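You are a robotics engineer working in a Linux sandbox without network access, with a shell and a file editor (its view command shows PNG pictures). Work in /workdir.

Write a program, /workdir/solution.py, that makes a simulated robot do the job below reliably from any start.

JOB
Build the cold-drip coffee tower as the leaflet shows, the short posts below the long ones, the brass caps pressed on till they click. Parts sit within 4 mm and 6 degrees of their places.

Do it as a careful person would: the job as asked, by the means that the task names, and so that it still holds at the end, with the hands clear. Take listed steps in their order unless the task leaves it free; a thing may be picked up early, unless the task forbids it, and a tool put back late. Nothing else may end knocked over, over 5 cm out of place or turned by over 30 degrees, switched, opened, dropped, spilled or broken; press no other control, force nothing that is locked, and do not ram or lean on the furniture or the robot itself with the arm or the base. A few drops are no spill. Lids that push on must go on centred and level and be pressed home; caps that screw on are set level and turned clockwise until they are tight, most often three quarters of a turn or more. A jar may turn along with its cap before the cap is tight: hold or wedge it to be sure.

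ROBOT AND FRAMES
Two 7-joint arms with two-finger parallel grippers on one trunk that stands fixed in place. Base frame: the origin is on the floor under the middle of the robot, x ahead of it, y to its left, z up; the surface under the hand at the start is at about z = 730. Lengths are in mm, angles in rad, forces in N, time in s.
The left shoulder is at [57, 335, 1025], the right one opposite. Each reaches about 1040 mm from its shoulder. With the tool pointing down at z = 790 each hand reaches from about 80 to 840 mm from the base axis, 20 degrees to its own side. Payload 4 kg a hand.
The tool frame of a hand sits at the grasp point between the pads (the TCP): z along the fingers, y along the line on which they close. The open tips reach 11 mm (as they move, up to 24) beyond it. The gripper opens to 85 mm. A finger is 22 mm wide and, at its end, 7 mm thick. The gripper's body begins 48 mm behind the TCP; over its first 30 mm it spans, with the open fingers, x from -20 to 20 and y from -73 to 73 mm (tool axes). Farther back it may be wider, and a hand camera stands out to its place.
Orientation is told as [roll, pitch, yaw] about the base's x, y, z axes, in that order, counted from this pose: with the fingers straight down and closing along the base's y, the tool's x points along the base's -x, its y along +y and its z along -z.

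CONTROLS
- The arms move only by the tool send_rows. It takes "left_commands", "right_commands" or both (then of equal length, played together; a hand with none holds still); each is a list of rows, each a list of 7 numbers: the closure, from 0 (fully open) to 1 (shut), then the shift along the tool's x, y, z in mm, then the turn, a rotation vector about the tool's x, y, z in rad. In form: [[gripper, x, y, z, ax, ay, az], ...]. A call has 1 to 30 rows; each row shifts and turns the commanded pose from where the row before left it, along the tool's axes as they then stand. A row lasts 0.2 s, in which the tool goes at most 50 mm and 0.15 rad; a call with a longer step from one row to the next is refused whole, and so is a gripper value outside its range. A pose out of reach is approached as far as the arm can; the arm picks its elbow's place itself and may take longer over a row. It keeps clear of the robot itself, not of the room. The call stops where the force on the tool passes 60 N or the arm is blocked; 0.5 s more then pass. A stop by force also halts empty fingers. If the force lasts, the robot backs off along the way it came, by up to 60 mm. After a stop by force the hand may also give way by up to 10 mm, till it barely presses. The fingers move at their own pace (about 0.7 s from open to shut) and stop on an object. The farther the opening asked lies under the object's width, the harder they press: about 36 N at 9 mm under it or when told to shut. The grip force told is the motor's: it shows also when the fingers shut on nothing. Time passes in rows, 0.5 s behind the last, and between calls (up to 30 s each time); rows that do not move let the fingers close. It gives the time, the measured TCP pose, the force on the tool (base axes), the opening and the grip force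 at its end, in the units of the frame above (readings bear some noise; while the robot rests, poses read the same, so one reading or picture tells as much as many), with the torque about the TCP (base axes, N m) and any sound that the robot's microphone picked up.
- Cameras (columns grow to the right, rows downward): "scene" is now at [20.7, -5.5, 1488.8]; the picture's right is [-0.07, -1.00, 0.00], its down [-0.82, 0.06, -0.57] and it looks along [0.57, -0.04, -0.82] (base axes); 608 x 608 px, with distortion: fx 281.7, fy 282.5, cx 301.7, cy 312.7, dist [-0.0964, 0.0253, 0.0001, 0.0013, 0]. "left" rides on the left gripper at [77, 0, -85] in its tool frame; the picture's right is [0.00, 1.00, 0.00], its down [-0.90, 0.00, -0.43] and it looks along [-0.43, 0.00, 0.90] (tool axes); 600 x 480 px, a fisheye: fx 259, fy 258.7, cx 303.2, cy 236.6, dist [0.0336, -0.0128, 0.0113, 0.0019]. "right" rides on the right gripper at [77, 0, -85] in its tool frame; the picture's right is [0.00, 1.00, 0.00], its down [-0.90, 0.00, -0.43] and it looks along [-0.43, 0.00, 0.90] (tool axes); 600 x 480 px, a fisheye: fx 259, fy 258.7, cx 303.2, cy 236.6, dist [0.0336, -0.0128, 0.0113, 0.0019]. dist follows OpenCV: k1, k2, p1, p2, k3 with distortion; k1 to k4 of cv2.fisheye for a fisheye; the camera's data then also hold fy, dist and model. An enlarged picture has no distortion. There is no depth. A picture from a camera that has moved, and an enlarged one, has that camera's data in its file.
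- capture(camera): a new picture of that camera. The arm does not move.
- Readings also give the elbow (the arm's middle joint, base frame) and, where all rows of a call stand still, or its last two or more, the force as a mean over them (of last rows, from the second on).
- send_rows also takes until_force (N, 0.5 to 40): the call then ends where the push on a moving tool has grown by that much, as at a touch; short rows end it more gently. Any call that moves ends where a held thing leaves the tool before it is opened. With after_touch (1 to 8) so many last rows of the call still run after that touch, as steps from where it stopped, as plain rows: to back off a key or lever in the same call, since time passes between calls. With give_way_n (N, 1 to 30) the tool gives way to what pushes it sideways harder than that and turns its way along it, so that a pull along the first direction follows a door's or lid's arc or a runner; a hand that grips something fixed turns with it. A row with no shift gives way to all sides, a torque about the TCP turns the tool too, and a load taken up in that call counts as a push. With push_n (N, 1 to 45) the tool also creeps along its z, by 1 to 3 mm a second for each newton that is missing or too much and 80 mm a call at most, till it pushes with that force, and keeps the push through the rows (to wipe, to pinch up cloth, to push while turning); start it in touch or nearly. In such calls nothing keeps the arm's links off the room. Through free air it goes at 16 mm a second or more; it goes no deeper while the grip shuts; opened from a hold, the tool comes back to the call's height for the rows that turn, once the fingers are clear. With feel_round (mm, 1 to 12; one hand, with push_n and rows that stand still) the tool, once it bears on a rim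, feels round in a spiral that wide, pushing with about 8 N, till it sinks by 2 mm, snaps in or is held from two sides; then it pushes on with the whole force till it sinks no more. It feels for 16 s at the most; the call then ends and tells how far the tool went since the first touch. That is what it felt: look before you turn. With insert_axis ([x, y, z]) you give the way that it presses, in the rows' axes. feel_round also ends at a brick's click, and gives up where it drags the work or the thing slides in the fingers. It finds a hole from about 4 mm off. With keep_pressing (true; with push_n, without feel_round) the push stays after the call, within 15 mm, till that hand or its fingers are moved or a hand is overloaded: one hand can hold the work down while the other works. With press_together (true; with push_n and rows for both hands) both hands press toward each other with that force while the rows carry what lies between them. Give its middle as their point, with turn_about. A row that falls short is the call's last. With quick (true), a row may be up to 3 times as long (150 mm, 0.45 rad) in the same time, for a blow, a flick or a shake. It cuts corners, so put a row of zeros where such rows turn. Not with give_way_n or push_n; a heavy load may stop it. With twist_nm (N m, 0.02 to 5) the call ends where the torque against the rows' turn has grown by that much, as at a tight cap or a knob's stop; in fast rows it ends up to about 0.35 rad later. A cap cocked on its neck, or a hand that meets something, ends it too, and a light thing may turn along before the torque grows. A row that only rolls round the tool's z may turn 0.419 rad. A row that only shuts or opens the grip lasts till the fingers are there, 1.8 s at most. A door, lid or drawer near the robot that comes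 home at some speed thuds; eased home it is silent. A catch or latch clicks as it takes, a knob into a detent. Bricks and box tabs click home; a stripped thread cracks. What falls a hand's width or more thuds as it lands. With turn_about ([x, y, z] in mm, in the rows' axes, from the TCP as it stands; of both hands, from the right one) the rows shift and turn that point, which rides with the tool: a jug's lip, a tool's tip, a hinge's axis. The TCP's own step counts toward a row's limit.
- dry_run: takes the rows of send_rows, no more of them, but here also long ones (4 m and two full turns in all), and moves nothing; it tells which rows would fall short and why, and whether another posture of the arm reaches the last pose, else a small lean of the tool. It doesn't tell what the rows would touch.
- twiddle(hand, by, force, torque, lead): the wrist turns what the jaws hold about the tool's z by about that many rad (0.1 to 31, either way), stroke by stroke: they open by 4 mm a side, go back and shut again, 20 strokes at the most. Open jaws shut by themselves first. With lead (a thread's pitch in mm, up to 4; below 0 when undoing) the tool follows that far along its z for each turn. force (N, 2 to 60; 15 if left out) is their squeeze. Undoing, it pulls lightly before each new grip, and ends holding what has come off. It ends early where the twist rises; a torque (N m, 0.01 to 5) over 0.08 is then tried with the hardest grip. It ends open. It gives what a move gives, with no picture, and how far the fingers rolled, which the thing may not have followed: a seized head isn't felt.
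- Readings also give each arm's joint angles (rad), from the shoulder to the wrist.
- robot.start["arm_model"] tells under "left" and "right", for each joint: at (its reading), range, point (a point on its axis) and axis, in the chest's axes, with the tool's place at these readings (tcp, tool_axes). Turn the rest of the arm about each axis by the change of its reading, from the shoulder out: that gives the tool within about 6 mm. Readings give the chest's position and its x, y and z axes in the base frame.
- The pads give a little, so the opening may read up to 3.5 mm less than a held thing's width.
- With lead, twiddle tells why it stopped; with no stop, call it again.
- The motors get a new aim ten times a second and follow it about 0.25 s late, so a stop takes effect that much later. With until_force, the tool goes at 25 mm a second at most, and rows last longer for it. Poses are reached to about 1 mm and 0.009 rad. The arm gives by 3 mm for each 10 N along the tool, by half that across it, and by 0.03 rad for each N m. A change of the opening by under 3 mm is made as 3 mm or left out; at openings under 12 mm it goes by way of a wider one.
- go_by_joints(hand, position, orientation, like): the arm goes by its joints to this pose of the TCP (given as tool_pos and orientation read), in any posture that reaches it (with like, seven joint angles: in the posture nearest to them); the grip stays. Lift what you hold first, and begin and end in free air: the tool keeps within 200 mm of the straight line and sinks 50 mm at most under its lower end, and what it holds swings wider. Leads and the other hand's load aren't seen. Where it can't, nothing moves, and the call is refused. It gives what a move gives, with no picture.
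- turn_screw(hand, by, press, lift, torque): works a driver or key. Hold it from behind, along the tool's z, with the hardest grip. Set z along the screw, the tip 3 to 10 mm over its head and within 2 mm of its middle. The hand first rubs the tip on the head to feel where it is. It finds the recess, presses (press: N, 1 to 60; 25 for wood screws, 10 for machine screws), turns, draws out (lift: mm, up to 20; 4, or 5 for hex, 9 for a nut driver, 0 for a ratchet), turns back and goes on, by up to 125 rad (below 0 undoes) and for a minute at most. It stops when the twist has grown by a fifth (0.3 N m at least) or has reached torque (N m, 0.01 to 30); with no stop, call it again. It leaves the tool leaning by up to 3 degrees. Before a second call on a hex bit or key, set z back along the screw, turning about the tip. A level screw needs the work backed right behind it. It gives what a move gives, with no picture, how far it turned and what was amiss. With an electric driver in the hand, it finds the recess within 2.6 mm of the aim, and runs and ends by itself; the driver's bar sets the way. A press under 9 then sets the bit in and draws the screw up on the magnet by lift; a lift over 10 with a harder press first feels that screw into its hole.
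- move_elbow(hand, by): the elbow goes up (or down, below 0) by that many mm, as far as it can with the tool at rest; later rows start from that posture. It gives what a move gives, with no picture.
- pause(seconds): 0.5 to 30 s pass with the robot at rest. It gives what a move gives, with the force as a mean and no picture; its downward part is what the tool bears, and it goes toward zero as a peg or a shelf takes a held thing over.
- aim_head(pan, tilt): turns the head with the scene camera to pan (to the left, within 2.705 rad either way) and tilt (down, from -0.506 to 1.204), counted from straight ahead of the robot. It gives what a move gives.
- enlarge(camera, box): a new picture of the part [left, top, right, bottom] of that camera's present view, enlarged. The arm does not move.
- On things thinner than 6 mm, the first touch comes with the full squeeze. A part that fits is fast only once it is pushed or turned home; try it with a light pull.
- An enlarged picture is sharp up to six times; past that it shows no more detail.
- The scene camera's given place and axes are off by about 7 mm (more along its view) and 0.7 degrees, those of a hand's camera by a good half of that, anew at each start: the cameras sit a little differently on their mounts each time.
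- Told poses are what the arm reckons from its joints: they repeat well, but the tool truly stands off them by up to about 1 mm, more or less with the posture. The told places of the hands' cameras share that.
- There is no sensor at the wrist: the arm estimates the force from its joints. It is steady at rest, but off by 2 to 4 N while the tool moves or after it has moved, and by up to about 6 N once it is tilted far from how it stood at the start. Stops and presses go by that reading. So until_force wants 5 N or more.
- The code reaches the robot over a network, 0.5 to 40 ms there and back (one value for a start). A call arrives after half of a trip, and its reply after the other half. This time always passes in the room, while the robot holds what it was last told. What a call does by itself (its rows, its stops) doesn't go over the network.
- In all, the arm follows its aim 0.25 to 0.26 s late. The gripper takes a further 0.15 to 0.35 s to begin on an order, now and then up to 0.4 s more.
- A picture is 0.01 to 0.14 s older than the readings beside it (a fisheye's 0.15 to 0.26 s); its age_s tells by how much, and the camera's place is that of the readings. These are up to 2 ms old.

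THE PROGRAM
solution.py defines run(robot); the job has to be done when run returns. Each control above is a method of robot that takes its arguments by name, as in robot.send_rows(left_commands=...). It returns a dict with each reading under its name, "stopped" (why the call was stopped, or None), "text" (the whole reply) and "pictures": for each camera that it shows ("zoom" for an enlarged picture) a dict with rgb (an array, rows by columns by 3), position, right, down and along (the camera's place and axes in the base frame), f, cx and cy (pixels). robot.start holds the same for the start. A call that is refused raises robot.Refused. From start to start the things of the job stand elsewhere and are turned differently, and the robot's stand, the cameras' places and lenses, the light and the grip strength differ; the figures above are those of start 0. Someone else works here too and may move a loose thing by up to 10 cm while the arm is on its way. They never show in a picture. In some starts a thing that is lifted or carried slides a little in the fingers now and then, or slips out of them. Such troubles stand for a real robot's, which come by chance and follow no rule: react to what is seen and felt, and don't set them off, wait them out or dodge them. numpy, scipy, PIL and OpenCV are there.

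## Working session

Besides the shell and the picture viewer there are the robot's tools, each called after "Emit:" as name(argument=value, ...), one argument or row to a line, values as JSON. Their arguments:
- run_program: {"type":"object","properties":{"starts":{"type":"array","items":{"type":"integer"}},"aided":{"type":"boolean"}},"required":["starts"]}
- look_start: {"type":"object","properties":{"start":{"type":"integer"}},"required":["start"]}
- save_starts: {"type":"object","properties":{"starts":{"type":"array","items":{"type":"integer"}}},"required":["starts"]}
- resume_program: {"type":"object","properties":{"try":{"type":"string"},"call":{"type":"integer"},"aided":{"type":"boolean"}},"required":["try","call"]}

Start 0 reads:
clock: 0.0
left_tool_pos: [478.1, 258.8, 1005.1]
left_orientation: [0.0, 0.0, 0.0]
left_ft_force: [0.0, 0.0, 0.0]
left_wrist_torque: [0.0, 0.0, 0.0]
left_finger_gap: 85.2
left_grasp_force: 0.1
left_joint angles: [-0.513, 0.511, -1.049, 1.592, 0.456, 1.306, 2.539]
left_elbow: [231.0, 436.1, 1394.9]
right_tool_pos: [414.9, -197.7, 1073.5]
right_orientation: [0.0, 0.0, 0.0]
right_ft_force: [0.0, 0.0, 0.0]
right_wrist_torque: [0.0, 0.0, 0.0]
right_finger_gap: 85.2
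right_grasp_force: 0.0
right_joint angles: [-0.515, 0.391, -1.243, 1.56, 0.372, 1.457, 2.395]
right_elbow: [190.0, -415.0, 1415.9]
chest position: [-0.0, 0.1, 1024.8]
chest axes: [[1.0, -0.0004, 0.0], [0.0004, 1.0, 0.0], [0.0, 0.0, 1.0]]
head pan, tilt: [-0.072, 0.96]
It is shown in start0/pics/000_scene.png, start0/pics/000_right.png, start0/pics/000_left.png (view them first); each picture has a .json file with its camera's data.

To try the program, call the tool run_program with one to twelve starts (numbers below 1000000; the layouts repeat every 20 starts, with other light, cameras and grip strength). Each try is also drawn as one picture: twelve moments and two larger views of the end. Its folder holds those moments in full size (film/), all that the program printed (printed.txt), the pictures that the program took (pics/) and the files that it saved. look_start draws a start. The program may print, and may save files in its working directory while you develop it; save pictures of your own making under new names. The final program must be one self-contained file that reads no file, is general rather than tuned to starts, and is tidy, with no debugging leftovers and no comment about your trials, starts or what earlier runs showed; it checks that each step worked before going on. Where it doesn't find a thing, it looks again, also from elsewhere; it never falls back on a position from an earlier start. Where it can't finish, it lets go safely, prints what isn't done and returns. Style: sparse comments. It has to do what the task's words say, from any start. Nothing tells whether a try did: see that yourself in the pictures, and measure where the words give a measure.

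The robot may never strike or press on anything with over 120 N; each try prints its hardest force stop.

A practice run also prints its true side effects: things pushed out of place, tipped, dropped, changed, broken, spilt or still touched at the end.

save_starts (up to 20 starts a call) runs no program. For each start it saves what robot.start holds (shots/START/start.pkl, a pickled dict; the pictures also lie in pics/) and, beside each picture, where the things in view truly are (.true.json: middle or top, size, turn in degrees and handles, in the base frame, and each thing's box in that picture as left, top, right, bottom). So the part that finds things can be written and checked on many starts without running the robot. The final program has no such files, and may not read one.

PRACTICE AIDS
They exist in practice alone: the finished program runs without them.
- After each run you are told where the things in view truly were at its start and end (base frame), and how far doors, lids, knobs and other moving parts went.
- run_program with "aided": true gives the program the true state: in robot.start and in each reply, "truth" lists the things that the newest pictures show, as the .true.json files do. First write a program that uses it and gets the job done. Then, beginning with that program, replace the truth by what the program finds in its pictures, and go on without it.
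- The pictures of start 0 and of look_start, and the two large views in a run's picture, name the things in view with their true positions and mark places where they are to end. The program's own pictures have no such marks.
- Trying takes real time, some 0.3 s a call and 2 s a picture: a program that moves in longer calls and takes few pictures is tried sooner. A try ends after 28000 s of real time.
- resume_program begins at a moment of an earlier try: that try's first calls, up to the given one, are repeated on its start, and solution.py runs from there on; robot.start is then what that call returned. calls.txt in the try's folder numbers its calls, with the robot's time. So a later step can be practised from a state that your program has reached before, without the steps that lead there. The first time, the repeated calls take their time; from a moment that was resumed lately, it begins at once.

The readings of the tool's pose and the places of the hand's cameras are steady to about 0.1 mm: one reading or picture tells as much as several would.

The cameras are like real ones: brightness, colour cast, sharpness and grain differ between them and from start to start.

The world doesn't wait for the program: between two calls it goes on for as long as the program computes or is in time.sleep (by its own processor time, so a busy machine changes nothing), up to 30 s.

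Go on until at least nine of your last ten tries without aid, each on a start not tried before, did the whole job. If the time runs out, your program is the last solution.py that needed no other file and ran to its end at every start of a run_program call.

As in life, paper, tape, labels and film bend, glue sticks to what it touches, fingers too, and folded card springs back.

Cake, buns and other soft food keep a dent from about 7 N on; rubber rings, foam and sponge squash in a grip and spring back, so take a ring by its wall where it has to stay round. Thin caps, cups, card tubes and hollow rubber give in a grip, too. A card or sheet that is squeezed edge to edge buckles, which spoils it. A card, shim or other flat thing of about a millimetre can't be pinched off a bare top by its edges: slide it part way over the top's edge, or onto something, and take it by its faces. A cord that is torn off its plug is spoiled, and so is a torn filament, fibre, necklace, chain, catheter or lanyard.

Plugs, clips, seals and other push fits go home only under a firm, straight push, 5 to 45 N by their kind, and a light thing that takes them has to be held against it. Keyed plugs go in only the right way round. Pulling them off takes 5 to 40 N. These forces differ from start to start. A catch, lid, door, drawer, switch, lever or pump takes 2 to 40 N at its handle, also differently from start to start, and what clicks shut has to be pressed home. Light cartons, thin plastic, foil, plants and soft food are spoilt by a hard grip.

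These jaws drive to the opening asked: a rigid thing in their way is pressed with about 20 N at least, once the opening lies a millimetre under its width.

```bash
cd /workdir; ls -laR . | head -50; cat start0/pics/*.json; nproc; free -g; python3 --version; pip list 2>/dev/null
```

```text
.:
total 16
drwxr-xr-x  4 agent agent 4096 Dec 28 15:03 .
drwxr-xr-x 22 root  root  4096 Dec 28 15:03 ..
drwxr-xr-x  2 agent agent 4096 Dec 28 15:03 pics
drwxr-xr-x  3 agent agent 4096 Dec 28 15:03 start0

./pics:
total 8
drwxr-xr-x 2 agent agent 4096 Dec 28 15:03 .
drwxr-xr-x 4 agent agent 4096 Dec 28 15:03 ..

./start0:
total 12
drwxr-xr-x 3 agent agent 4096 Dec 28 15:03 .
drwxr-xr-x 4 agent agent 4096 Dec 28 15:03 ..
drwxr-xr-x 2 agent agent 4096 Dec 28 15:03 pics

./start0/pics:
total 1424
drwxr-xr-x 2 agent agent   4096 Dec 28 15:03 .
drwxr-xr-x 3 agent agent   4096 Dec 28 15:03 ..
-rw-r--r-- 1 agent agent    270 Jan  1  1970 000_left.json
-rw-r--r-- 1 agent agent 459735 Jan  1  1970 000_left.png
-rw-r--r-- 1 agent agent    272 Jan  1  1970 000_right.json
-rw-r--r-- 1 agent agent 412048 Jan  1  1970 000_right.png
-rw-r--r-- 1 agent agent    273 Jan  1  1970 000_scene.json
-rw-r--r-- 1 agent agent 560963 Jan  1  1970 000_scene.png
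{"position": [400.8, 259.1, 1089.1], "right": [0.0019, 1.0, 0.0002], "down": [0.9025, -0.0018, 0.4307], "along": [0.4307, -0.0007, -0.9025], "f": 259.0, "cx": 303.2, "cy": 236.6, "fy": 258.7, "dist": [0.0336, -0.0128, 0.0113, 0.0019], "model": "fisheye", "age_s": 0.215}{"position": [338.9, -197.2, 1157.8], "right": [0.0018, 1.0, -0.0007], "down": [0.9024, -0.0013, 0.4309], "along": [0.4309, -0.0014, -0.9024], "f": 259.0, "cx": 303.2, "cy": 236.6, "fy": 258.7, "dist": [0.0336, -0.0128, 0.0113, 0.0019], "model": "fisheye", "age_s": 0.228}{"position": [20.7, -5.5, 1488.8], "right": [-0.0719, -0.9974, 0.0], "down": [-0.8168, 0.0589, -0.5739], "along": [0.5724, -0.0412, -0.8189], "f": 281.7, "cx": 301.7, "cy": 312.7, "fy": 282.5, "dist": [-0.0964, 0.0253, 0.0001, 0.0013, 0], "model": "radial", "age_s": 0.016}2
               total        used        free      shared  buff/cache   available
Mem:               3           0           3           0           0           3
Swap:              0           0           0
Python 3.13.15
```

View /workdir/start0/pics/000_scene.png

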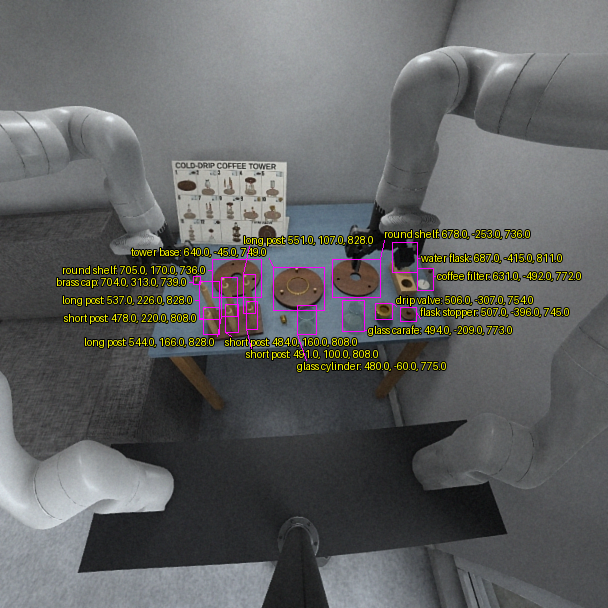

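View /workdir/start0/pics/000_right.png

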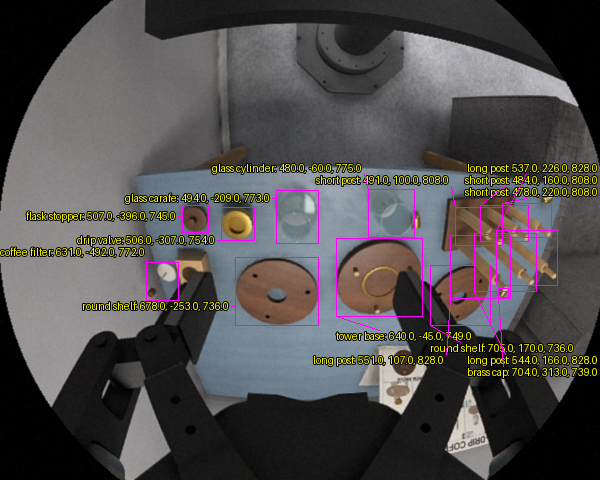

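View /workdir/start0/pics/000_left.png

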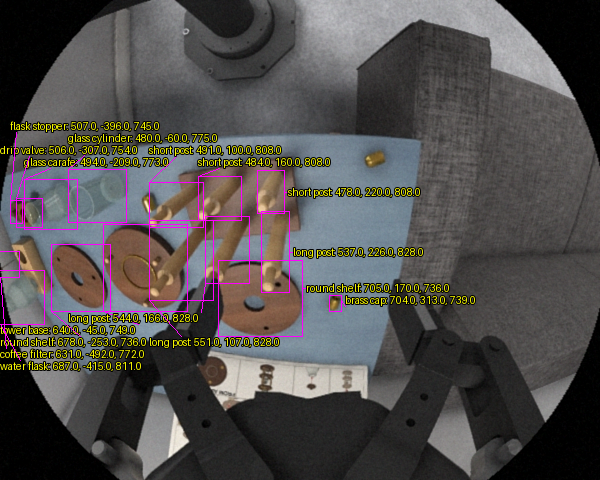

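```bash
cd /workdir; cat > solution.py <<'EOF'
import numpy as np
from PIL import Image
def run(robot):
    print({k:v for k,v in robot.start.items() if k not in('pictures',)})
    for i,b in enumerate([[165,150,295,280],[168,155,232,219],[226,155,290,219],[170,195,234,259],[226,195,290,259],[180,240,280,340],[260,245,360,345],[340,235,440,335]]):
        r=robot.enlarge(camera='scene',box=b)
        print(r['text'])
        print({k:v for k,v in r['pictures']['zoom'].items() if k!='rgb'}, r['pictures']['zoom']['rgb'].shape)
EOF
```

```text
(no output)
```

Emit:
run_program(
  starts=[0],
  aided=true,
)

```text
start 0: the program ran to its end; ended at 0 s after 8 calls; force stops 0; side effects: none; picture: runs/001_start0/film.png
truly, at the start (base frame, mm): tower base middle [640.0, -45.0, 749.0], turned -90.0 degrees; glass carafe middle [494.0, -209.0, 773.0], turned -103.0 degrees; short post middle [478.0, 220.0, 808.0], turned -84.0 degrees; short post middle [484.0, 160.0, 808.0], turned -84.0 degrees; short post middle [491.0, 100.0, 808.0], turned -84.0 degrees; round shelf middle [705.0, 170.0, 736.0], turned -75.0 degrees; long post middle [537.0, 226.0, 828.0], turned -84.0 degrees; long post middle [544.0, 166.0, 828.0], turned -84.0 degrees; long post middle [551.0, 107.0, 828.0], turned -84.0 degrees; round shelf middle [678.0, -253.0, 736.0], turned -112.0 degrees; glass cylinder middle [480.0, -60.0, 775.0], turned 80.0 degrees; coffee filter middle [631.0, -492.0, 772.0], turned -9.0 degrees; drip valve middle [506.0, -307.0, 754.0], turned -166.0 degrees; water flask middle [687.0, -415.0, 811.0], turned -90.0 degrees; flask stopper middle [507.0, -396.0, 745.0], turned 8.0 degrees; brass cap middle [704.0, 313.0, 739.0], turned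 169.0 degrees
truly, at the end (base frame, mm): tower base middle [640.0, -45.0, 749.0], turned -90.0 degrees; glass carafe middle [494.0, -209.0, 773.0], turned -103.0 degrees; short post middle [478.0, 220.0, 808.0], turned -84.0 degrees; short post middle [484.0, 160.0, 808.0], turned -84.0 degrees; short post middle [491.0, 100.0, 808.0], turned -84.0 degrees; round shelf middle [705.0, 170.0, 736.0], turned -75.0 degrees; long post middle [537.0, 226.0, 828.0], turned -84.0 degrees; long post middle [544.0, 166.0, 828.0], turned -84.0 degrees; long post middle [551.0, 107.0, 828.0], turned -84.0 degrees; round shelf middle [678.0, -253.0, 736.0], turned -112.0 degrees; glass cylinder middle [480.0, -60.0, 775.0], turned 80.0 degrees; coffee filter middle [631.0, -492.0, 772.0], turned -9.0 degrees; drip valve middle [506.0, -307.0, 754.0], turned -166.0 degrees; water flask middle [687.0, -415.0, 811.0], turned -90.0 degrees; flask stopper middle [507.0, -396.0, 745.0], turned 8.0 degrees; brass cap middle [704.0, 313.0, 739.0], turned 169.0 degrees
 False, False, False], 'tcp': [415.0, -197.5, 48.8], 'tool_axes': [[-1.0, 0.0, -0.0002], [0.0, 1.0, 0.0001], [0.0002, 0.0001, -1.0]]}}}
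4.39 times; it has an f, cx and cy of its own
{'position': array([  20.7,   -5.5, 1488.8]), 'right': array([-0.0715, -0.9974,  0.    ]), 'down': array([-0.8169,  0.0586, -0.5739]), 'along': array([ 0.5724, -0.041 , -0.819 ]), 'f': 1236.5, 'cx': 635.7, 'cy': 751.2, 'age_s': 0.033} (608, 608, 3)
8.63 times; it has an f, cx and cy of its own
{'position': array([  20.7,   -5.5, 1488.8]), 'right': array([-0.0715, -0.9974,  0.    ]), 'down': array([-0.8169,  0.0586, -0.5739]), 'along': array([ 0.5724, -0.041 , -0.8189]), 'f': 2429.8, 'cx': 1217.9, 'cy': 1427.5, 'age_s': 0.02} (608, 608, 3)
8.84 times; it has an f, cx and cy of its own
{'position': array([  20.7,   -5.5, 1488.8]), 'right': array([-0.0715, -0.9974,  0.    ]), 'down': array([-0.8168,  0.0585, -0.5739]), 'along': array([ 0.5724, -0.041 , -0.8189]), 'f': 2491.0, 'cx': 704.3, 'cy': 1443.3, 'age_s': 0.04} (608, 608, 3)
8.87 times; it has an f, cx and cy of its own
{'position': array([  20.6,   -5.5, 1488.8]), 'right': array([-0.0714, -0.9974,  0.    ]), 'down': array([-0.8168,  0.0585, -0.5739]), 'along': array([ 0.5724, -0.041 , -0.8189]), 'f': 2497.6, 'cx': 1214.3, 'cy': 1084.5, 'age_s': 0.027} (608, 608, 3)
9.13 times; it has an f, cx and cy of its own
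{'position': array([  20.6,   -5.5, 1488.8]), 'right': array([-0.0714, -0.9974,  0.    ]), 'down': array([-0.8169,  0.0585, -0.5739]), 'along': array([ 0.5724, -0.041 , -0.8189]), 'f': 2572.9, 'cx': 712.5, 'cy': 1098.5, 'age_s': 0.023} (608, 608, 3)
5.89 times; it has an f, cx and cy of its own
{'position': array([  20.6,   -5.5, 1488.8]), 'right': array([-0.0714, -0.9974,  0.    ]), 'down': array([-0.8169,  0.0585, -0.5739]), 'along': array([ 0.5724, -0.041 , -0.8189]), 'f': 1659.2, 'cx': 735.7, 'cy': 441.1, 'age_s': 0.033} (608, 608, 3)
6.03 times; it has an f, cx and cy of its own
{'position': array([  20.7,   -5.5, 1488.8]), 'right': array([-0.0714, -0.9974,  0.    ]), 'down': array([-0.8169,  0.0585, -0.5739]), 'along': array([ 0.5724, -0.041 , -0.8189]), 'f': 1698.2, 'cx': 253.3, 'cy': 411.7, 'age_s': 0.03} (608, 608, 3)
5.86 times; it has an f, cx and cy of its own
{'position': array([  20.7,   -5.5, 1488.8]), 'right': array([-0.0714, -0.9974,  0.    ]), 'down': array([-0.8169,  0.0585, -0.5739]), 'along': array([ 0.5724, -0.041 , -0.8189]), 'f': 1650.4, 'cx': -225.1, 'cy': 470.9, 'age_s': 0.027} (608, 608, 3)
```

Emit:
save_starts(
  starts=[0,1,2,3,4,5,6,7,8,9,10,11,12,13,14,15,16,17,18,19],
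)

```text
shots/0: start.pkl, pics/000_scene.true.json, pics/000_right.true.json, pics/000_left.true.json
shots/1: start.pkl, pics/000_scene.true.json, pics/000_right.true.json, pics/000_left.true.json
shots/2: start.pkl, pics/000_scene.true.json, pics/000_right.true.json, pics/000_left.true.json
shots/3: start.pkl, pics/000_scene.true.json, pics/000_right.true.json, pics/000_left.true.json
shots/4: start.pkl, pics/000_scene.true.json, pics/000_right.true.json, pics/000_left.true.json
shots/5: start.pkl, pics/000_scene.true.json, pics/000_right.true.json, pics/000_left.true.json
shots/6: start.pkl, pics/000_scene.true.json, pics/000_right.true.json, pics/000_left.true.json
shots/7: start.pkl, pics/000_scene.true.json, pics/000_right.true.json, pics/000_left.true.json
shots/8: start.pkl, pics/000_scene.true.json, pics/000_right.true.json, pics/000_left.true.json
shots/9: start.pkl, pics/000_scene.true.json, pics/000_right.true.json, pics/000_left.true.json
shots/10: start.pkl, pics/000_scene.true.json, pics/000_right.true.json, pics/000_left.true.json
shots/11: start.pkl, pics/000_scene.true.json, pics/000_right.true.json, pics/000_left.true.json
shots/12: start.pkl, pics/000_scene.true.json, pics/000_right.true.json, pics/000_left.true.json
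shots/13: start.pkl, pics/000_scene.true.json, pics/000_right.true.json, pics/000_left.true.json
shots/14: start.pkl, pics/000_scene.true.json, pics/000_right.true.json, pics/000_left.true.json
shots/15: start.pkl, pics/000_scene.true.json, pics/000_right.true.json, pics/000_left.true.json
shots/16: start.pkl, pics/000_scene.true.json, pics/000_right.true.json, pics/000_left.true.json
shots/17: start.pkl, pics/000_scene.true.json, pics/000_right.true.json, pics/000_left.true.json
shots/18: start.pkl, pics/000_scene.true.json, pics/000_right.true.json, pics/000_left.true.json
shots/19: start.pkl, pics/000_scene.true.json, pics/000_right.true.json, pics/000_left.true.json
```

```bash
cd /workdir; ls -R runs/001_start0 shots/0; cat runs/001_start0/printed.txt | head -c 12000
```

```text
runs/001_start0:
calls.txt
film
film.png
pics
printed.txt
solution.py

runs/001_start0/film:
00_0s.png
01_0s.png
02_0s.png
03_0s.png
04_0s.png
05_0s.png
06_0s.png
07_0s.png
08_0s.png
09_0s.png
10_0s.png
11_0s.png

runs/001_start0/pics:
000_left.json
000_left.png
000_right.json
000_right.png
000_scene.json
000_scene.png
001_zoom.json
001_zoom.png
002_zoom.json
002_zoom.png
003_zoom.json
003_zoom.png
004_zoom.json
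004_zoom.png
005_zoom.json
005_zoom.png
006_zoom.json
006_zoom.png
007_zoom.json
007_zoom.png
008_zoom.json
008_zoom.png

shots/0:
pics
start.pkl

shots/0/pics:
000_left.json
000_left.png
000_left.true.json
000_right.json
000_right.png
000_right.true.json
000_scene.json
000_scene.png
000_scene.true.json
{'stopped': None, 'text': 'clock: 0.0\nleft_tool_pos: [478.1, 258.8, 1005.1]\nleft_orientation: [0.0, 0.0, 0.0]\nleft_ft_force: [0.0, 0.0, 0.0]\nleft_wrist_torque: [0.0, 0.0, 0.0]\nleft_finger_gap: 85.2\nleft_grasp_force: 0.1\nleft_joint angles: [-0.513, 0.511, -1.049, 1.592, 0.456, 1.306, 2.539]\nleft_elbow: [231.0, 436.1, 1394.9]\nright_tool_pos: [414.9, -197.7, 1073.5]\nright_orientation: [0.0, 0.0, 0.0]\nright_ft_force: [0.0, 0.0, 0.0]\nright_wrist_torque: [0.0, 0.0, 0.0]\nright_finger_gap: 85.2\nright_grasp_force: 0.0\nright_joint angles: [-0.515, 0.391, -1.243, 1.56, 0.372, 1.457, 2.395]\nright_elbow: [190.0, -415.0, 1415.9]\nchest position: [-0.0, 0.1, 1024.8]\nchest axes: [[1.0, -0.0004, 0.0], [0.0004, 1.0, 0.0], [0.0, 0.0, 1.0]]\nhead pan, tilt: [-0.072, 0.96]', 'clock': 0.0, 'left_tool_pos': [478.1, 258.8, 1005.1], 'left_orientation': [0.0, 0.0, 0.0], 'left_ft_force': [0.0, 0.0, 0.0], 'left_wrist_torque': [0.0, 0.0, 0.0], 'left_finger_gap': 85.2, 'left_grasp_force': 0.1, 'left_joint angles': [-0.513, 0.511, -1.049, 1.592, 0.456, 1.306, 2.539], 'left_elbow': [231.0, 436.1, 1394.9], 'right_tool_pos': [414.9, -197.7, 1073.5], 'right_orientation': [0.0, 0.0, 0.0], 'right_ft_force': [0.0, 0.0, 0.0], 'right_wrist_torque': [0.0, 0.0, 0.0], 'right_finger_gap': 85.2, 'right_grasp_force': 0.0, 'right_joint angles': [-0.515, 0.391, -1.243, 1.56, 0.372, 1.457, 2.395], 'right_elbow': [190.0, -415.0, 1415.9], 'chest position': [-0.0, 0.1, 1024.8], 'chest axes': [[1.0, -0.0004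, 0.0], [0.0004, 1.0, 0.0], [0.0, 0.0, 1.0]], 'head pan, tilt': [-0.072, 0.96], 'truth': [{'name': 'tower base', 'centre': [640.0, -45.0, 749.0], 'size': [176.0, 176.0, 38.0], 'yaw': -90.0, 'tilt': 0, 'foot_top_z': [730.0, 768.0]}, {'name': 'glass carafe', 'centre': [494.0, -209.0, 773.0], 'size': [68.0, 68.0, 86.0], 'yaw': -103.0, 'tilt': 0, 'foot_top_z': [730.0, 816.0]}, {'name': 'short post', 'centre': [478.0, 220.0, 808.0], 'size': [20.0, 20.0, 128.0], 'yaw': -84.0, 'tilt': 0, 'foot_top_z': [744.0, 872.0]}, {'name': 'short post', 'centre': [484.0, 160.0, 808.0], 'size': [20.0, 20.0, 128.0], 'yaw': -84.0, 'tilt': 0, 'foot_top_z': [744.0, 872.0]}, {'name': 'short post', 'centre': [491.0, 100.0, 808.0], 'size': [20.0, 20.0, 128.0], 'yaw': -84.0, 'tilt': 0, 'foot_top_z': [744.0, 872.0]}, {'name': 'round shelf', 'centre': [705.0, 170.0, 736.0], 'size': [170.0, 170.0, 12.0], 'yaw': -75.0, 'tilt': 0, 'foot_top_z': [730.0, 742.0]}, {'name': 'long post', 'centre': [537.0, 226.0, 828.0], 'size': [20.0, 20.0, 168.0], 'yaw': -84.0, 'tilt': 0, 'foot_top_z': [744.0, 912.0]}, {'name': 'long post', 'centre': [544.0, 166.0, 828.0], 'size': [20.0, 20.0, 168.0], 'yaw': -84.0, 'tilt': 0, 'foot_top_z': [744.0, 912.0]}, {'name': 'long post', 'centre': [551.0, 107.0, 828.0], 'size': [20.0, 20.0, 168.0], 'yaw': -84.0, 'tilt': 0, 'foot_top_z': [744.0, 912.0]}, {'name': 'round shelf', 'centre': [678.0, -253.0, 736.0], 'size': [170.0, 170.0, 12.0], 'yaw': -112.0, 'tilt': 0, 'foot_top_z': [730.0, 742.0]}, {'name': 'glass cylinder', 'centre': [480.0, -60.0, 775.0], 'size': [54.0, 54.0, 90.0], 'yaw': 80.0, 'tilt': 0, 'foot_top_z': [730.0, 820.0]}, {'name': 'coffee filter', 'centre': [631.0, -492.0, 772.0], 'size': [46.0, 46.0, 85.0], 'yaw': -9.0, 'tilt': 0, 'foot_top_z': [730.0, 815.0]}, {'name':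 'drip valve', 'centre': [506.0, -307.0, 754.0], 'size': [52.0, 52.0, 48.0], 'yaw': -166.0, 'tilt': 0, 'foot_top_z': [730.0, 778.0]}, {'name': 'water flask', 'centre': [687.0, -415.0, 811.0], 'size': [72.0, 72.0, 110.0], 'yaw': -90.0, 'tilt': 0, 'foot_top_z': [756.0, 866.0]}, {'name': 'flask stopper', 'centre': [507.0, -396.0, 745.0], 'size': [50.0, 50.0, 30.0], 'yaw': 8.0, 'tilt': 0, 'foot_top_z': [730.0, 760.0]}, {'name': 'brass cap', 'centre': [704.0, 313.0, 739.0], 'size': [19.0, 19.0, 27.0], 'yaw': 169.0, 'tilt': 90, 'foot_top_z': [730.0, 749.0]}], 'arm_model': {'left': {'at': [-0.51295, 0.51068, -1.04842, 1.59226, 0.45518, 1.30551, 2.53963], 'range': [[-3.05433, 3.05433], [-2.19911, 2.19911], [-3.05433, 3.05433], [0.03491, 2.53073], [-3.05433, 3.05433], [-2.04204, 2.04204], [-3.05433, 3.05433]], 'point': [[60.0, 330.0, -128.4], [57.4, 334.7, 0.0], [143.8, 390.7, 183.5], [230.8, 436.0, 369.8], [393.9, 317.0, 317.8], [478.0, 258.9, 289.9], [477.9, 258.9, 122.5]], 'axis': [[0.0, 0.0, -1.0], [-0.4908, 0.8713, 0.0], [0.4258, 0.2398, 0.8724], [0.4139, 0.8058, -0.4235], [0.7952, -0.5465, -0.2626], [0.5665, 0.8241, 0.0007], [0.0001, 0.0008, -1.0]], 'slides': [False, False, False, False, False, False, False], 'tcp': [478.0, 259.0, -19.6], 'tool_axes': [[-1.0, 0.0004, -0.0001], [0.0004, 1.0, 0.0008], [0.0001, 0.0008, -1.0]]}, 'right': {'at': [-0.51452, 0.3906, -1.2425, 1.55963, 0.37141, 1.45787, 2.39459], 'range': [[-3.05433, 3.05433], [-2.19911, 2.19911], [-3.05433, 3.05433], [0.03491, 2.53073], [-3.05433, 3.05433], [-2.04204, 2.04204], [-3.05433, 3.05433]], 'point': [[60.0, -330.0, -128.4], [57.4, -334.7, 0.0], [124.0, -379.7, 194.5], [189.9, -414.5, 391.4], [338.0, -269.3, 370.2], [415.1, -197.7, 358.3], [415.0, -197.5, 190.8]], 'axis': [[0.0, 0.0, 1.0], [0.4921, 0.8705,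 0.0], [-0.3315, 0.1874, -0.9247], [-0.6032, 0.7115, 0.3605], [-0.7291, -0.6751, 0.1125], [-0.6794, 0.7337, -0.0001], [-0.0002, -0.0001, 1.0]], 'slides': [False, False, False, False, False, False, False], 'tcp': [415.0, -197.5, 48.8], 'tool_axes': [[-1.0, 0.0, -0.0002], [0.0, 1.0, 0.0001], [0.0002, 0.0001, -1.0]]}}}
4.39 times; it has an f, cx and cy of its own
{'position': array([  20.7,   -5.5, 1488.8]), 'right': array([-0.0715, -0.9974,  0.    ]), 'down': array([-0.8169,  0.0586, -0.5739]), 'along': array([ 0.5724, -0.041 , -0.819 ]), 'f': 1236.5, 'cx': 635.7, 'cy': 751.2, 'age_s': 0.033} (608, 608, 3)
8.63 times; it has an f, cx and cy of its own
{'position': array([  20.7,   -5.5, 1488.8]), 'right': array([-0.0715, -0.9974,  0.    ]), 'down': array([-0.8169,  0.0586, -0.5739]), 'along': array([ 0.5724, -0.041 , -0.8189]), 'f': 2429.8, 'cx': 1217.9, 'cy': 1427.5, 'age_s': 0.02} (608, 608, 3)
8.84 times; it has an f, cx and cy of its own
{'position': array([  20.7,   -5.5, 1488.8]), 'right': array([-0.0715, -0.9974,  0.    ]), 'down': array([-0.8168,  0.0585, -0.5739]), 'along': array([ 0.5724, -0.041 , -0.8189]), 'f': 2491.0, 'cx': 704.3, 'cy': 1443.3, 'age_s': 0.04} (608, 608, 3)
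8.87 times; it has an f, cx and cy of its own
{'position': array([  20.6,   -5.5, 1488.8]), 'right': array([-0.0714, -0.9974,  0.    ]), 'down': array([-0.8168,  0.0585, -0.5739]), 'along': array([ 0.5724, -0.041 , -0.8189]), 'f': 2497.6, 'cx': 1214.3, 'cy': 1084.5, 'age_s': 0.027} (608, 608, 3)
9.13 times; it has an f, cx and cy of its own
{'position': array([  20.6,   -5.5, 1488.8]), 'right': array([-0.0714, -0.9974,  0.    ]), 'down': array([-0.8169,  0.0585, -0.5739]), 'along': array([ 0.5724, -0.041 , -0.8189]), 'f': 2572.9, 'cx': 712.5, 'cy': 1098.5, 'age_s': 0.023} (608, 608, 3)
5.89 times; it has an f, cx and cy of its own
{'position': array([  20.6,   -5.5, 1488.8]), 'right': array([-0.0714, -0.9974,  0.    ]), 'down': array([-0.8169,  0.0585, -0.5739]), 'along': array([ 0.5724, -0.041 , -0.8189]), 'f': 1659.2, 'cx': 735.7, 'cy': 441.1, 'age_s': 0.033} (608, 608, 3)
6.03 times; it has an f, cx and cy of its own
{'position': array([  20.7,   -5.5, 1488.8]), 'right': array([-0.0714, -0.9974,  0.    ]), 'down': array([-0.8169,  0.0585, -0.5739]), 'along': array([ 0.5724, -0.041 , -0.8189]), 'f': 1698.2, 'cx': 253.3, 'cy': 411.7, 'age_s': 0.03} (608, 608, 3)
5.86 times; it has an f, cx and cy of its own
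{'position': array([  20.7,   -5.5, 1488.8]), 'right': array([-0.0714, -0.9974,  0.    ]), 'down': array([-0.8169,  0.0585, -0.5739]), 'along': array([ 0.5724, -0.041 , -0.8189]), 'f': 1650.4, 'cx': -225.1, 'cy': 470.9, 'age_s': 0.027} (608, 608, 3)
```

View /workdir/runs/001_start0/film.png

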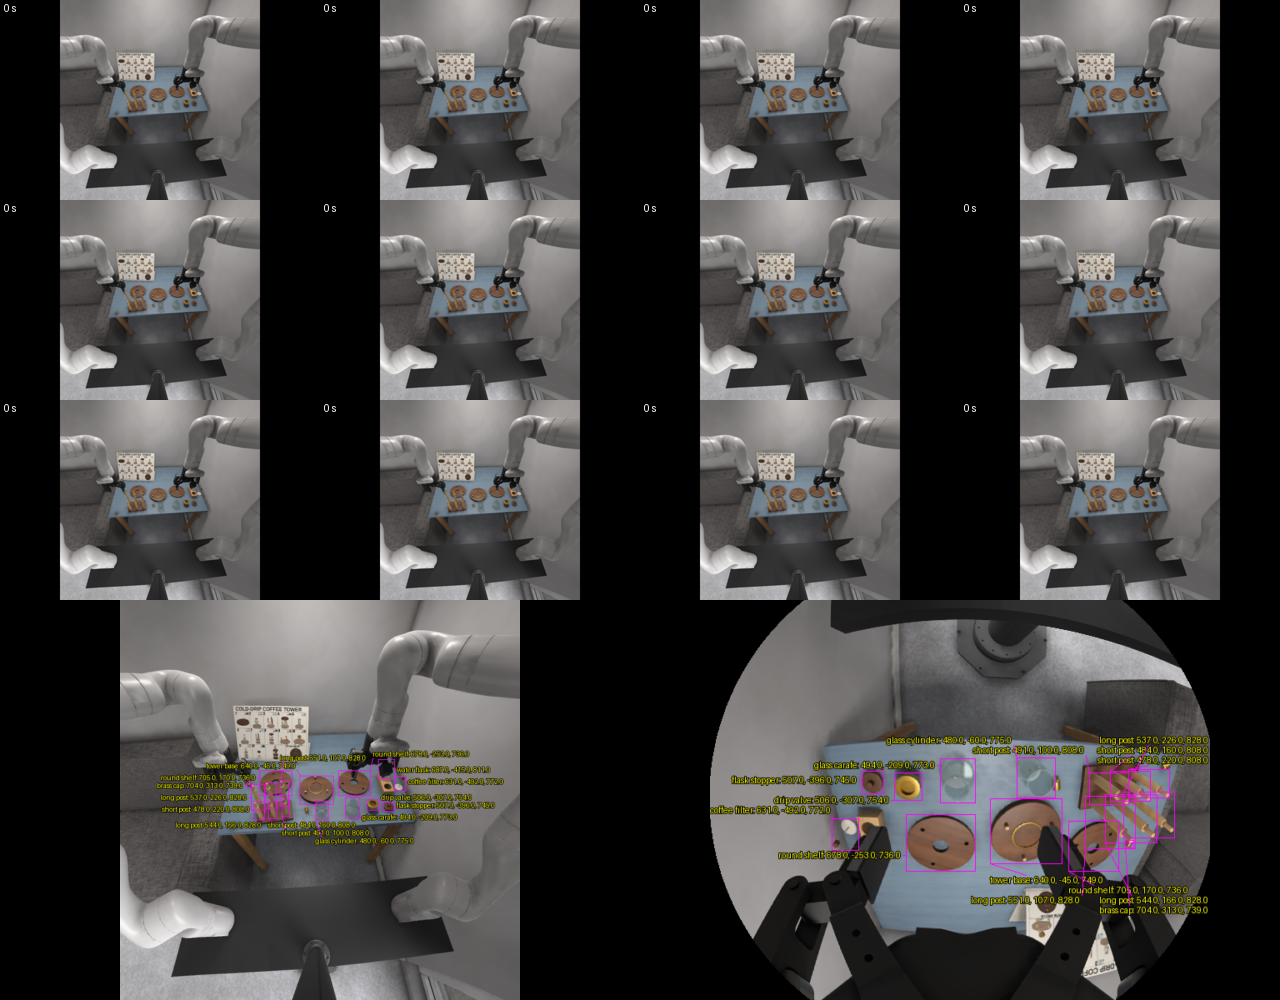

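View /workdir/runs/001_start0/pics/001_zoom.png

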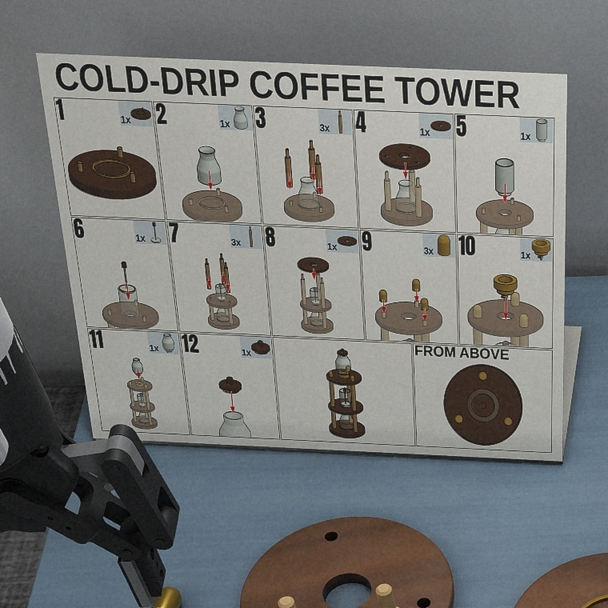

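```bash
cd /workdir; mkdir -p my; cat > mont.py <<'EOF'
import sys
from PIL import Image
def mont(out, files, cols, scale=1.0):
    ims=[Image.open(f).convert('RGB') if isinstance(f,str) else f for f in files]
    ims=[i.resize((int(i.width*scale),int(i.height*scale)),Image.LANCZOS) for i in ims]
    w=max(i.width for i in ims);h=max(i.height for i in ims)
    rows=(len(ims)+cols-1)//cols
    M=Image.new('RGB',(w*cols,h*rows))
    for k,i in enumerate(ims): M.paste(i,((k%cols)*w,(k//cols)*h))
    M.save(out)
if __name__=='__main__':
    mont(sys.argv[1],sys.argv[4:],int(sys.argv[2]),float(sys.argv[3]))
EOF
python3 mont.py my/a.png 2 1 runs/001_start0/pics/00[2-5]_zoom.png; python3 mont.py my/b.png 3 1 runs/001_start0/pics/00[6-8]_zoom.png
```

```text
(no output)
```

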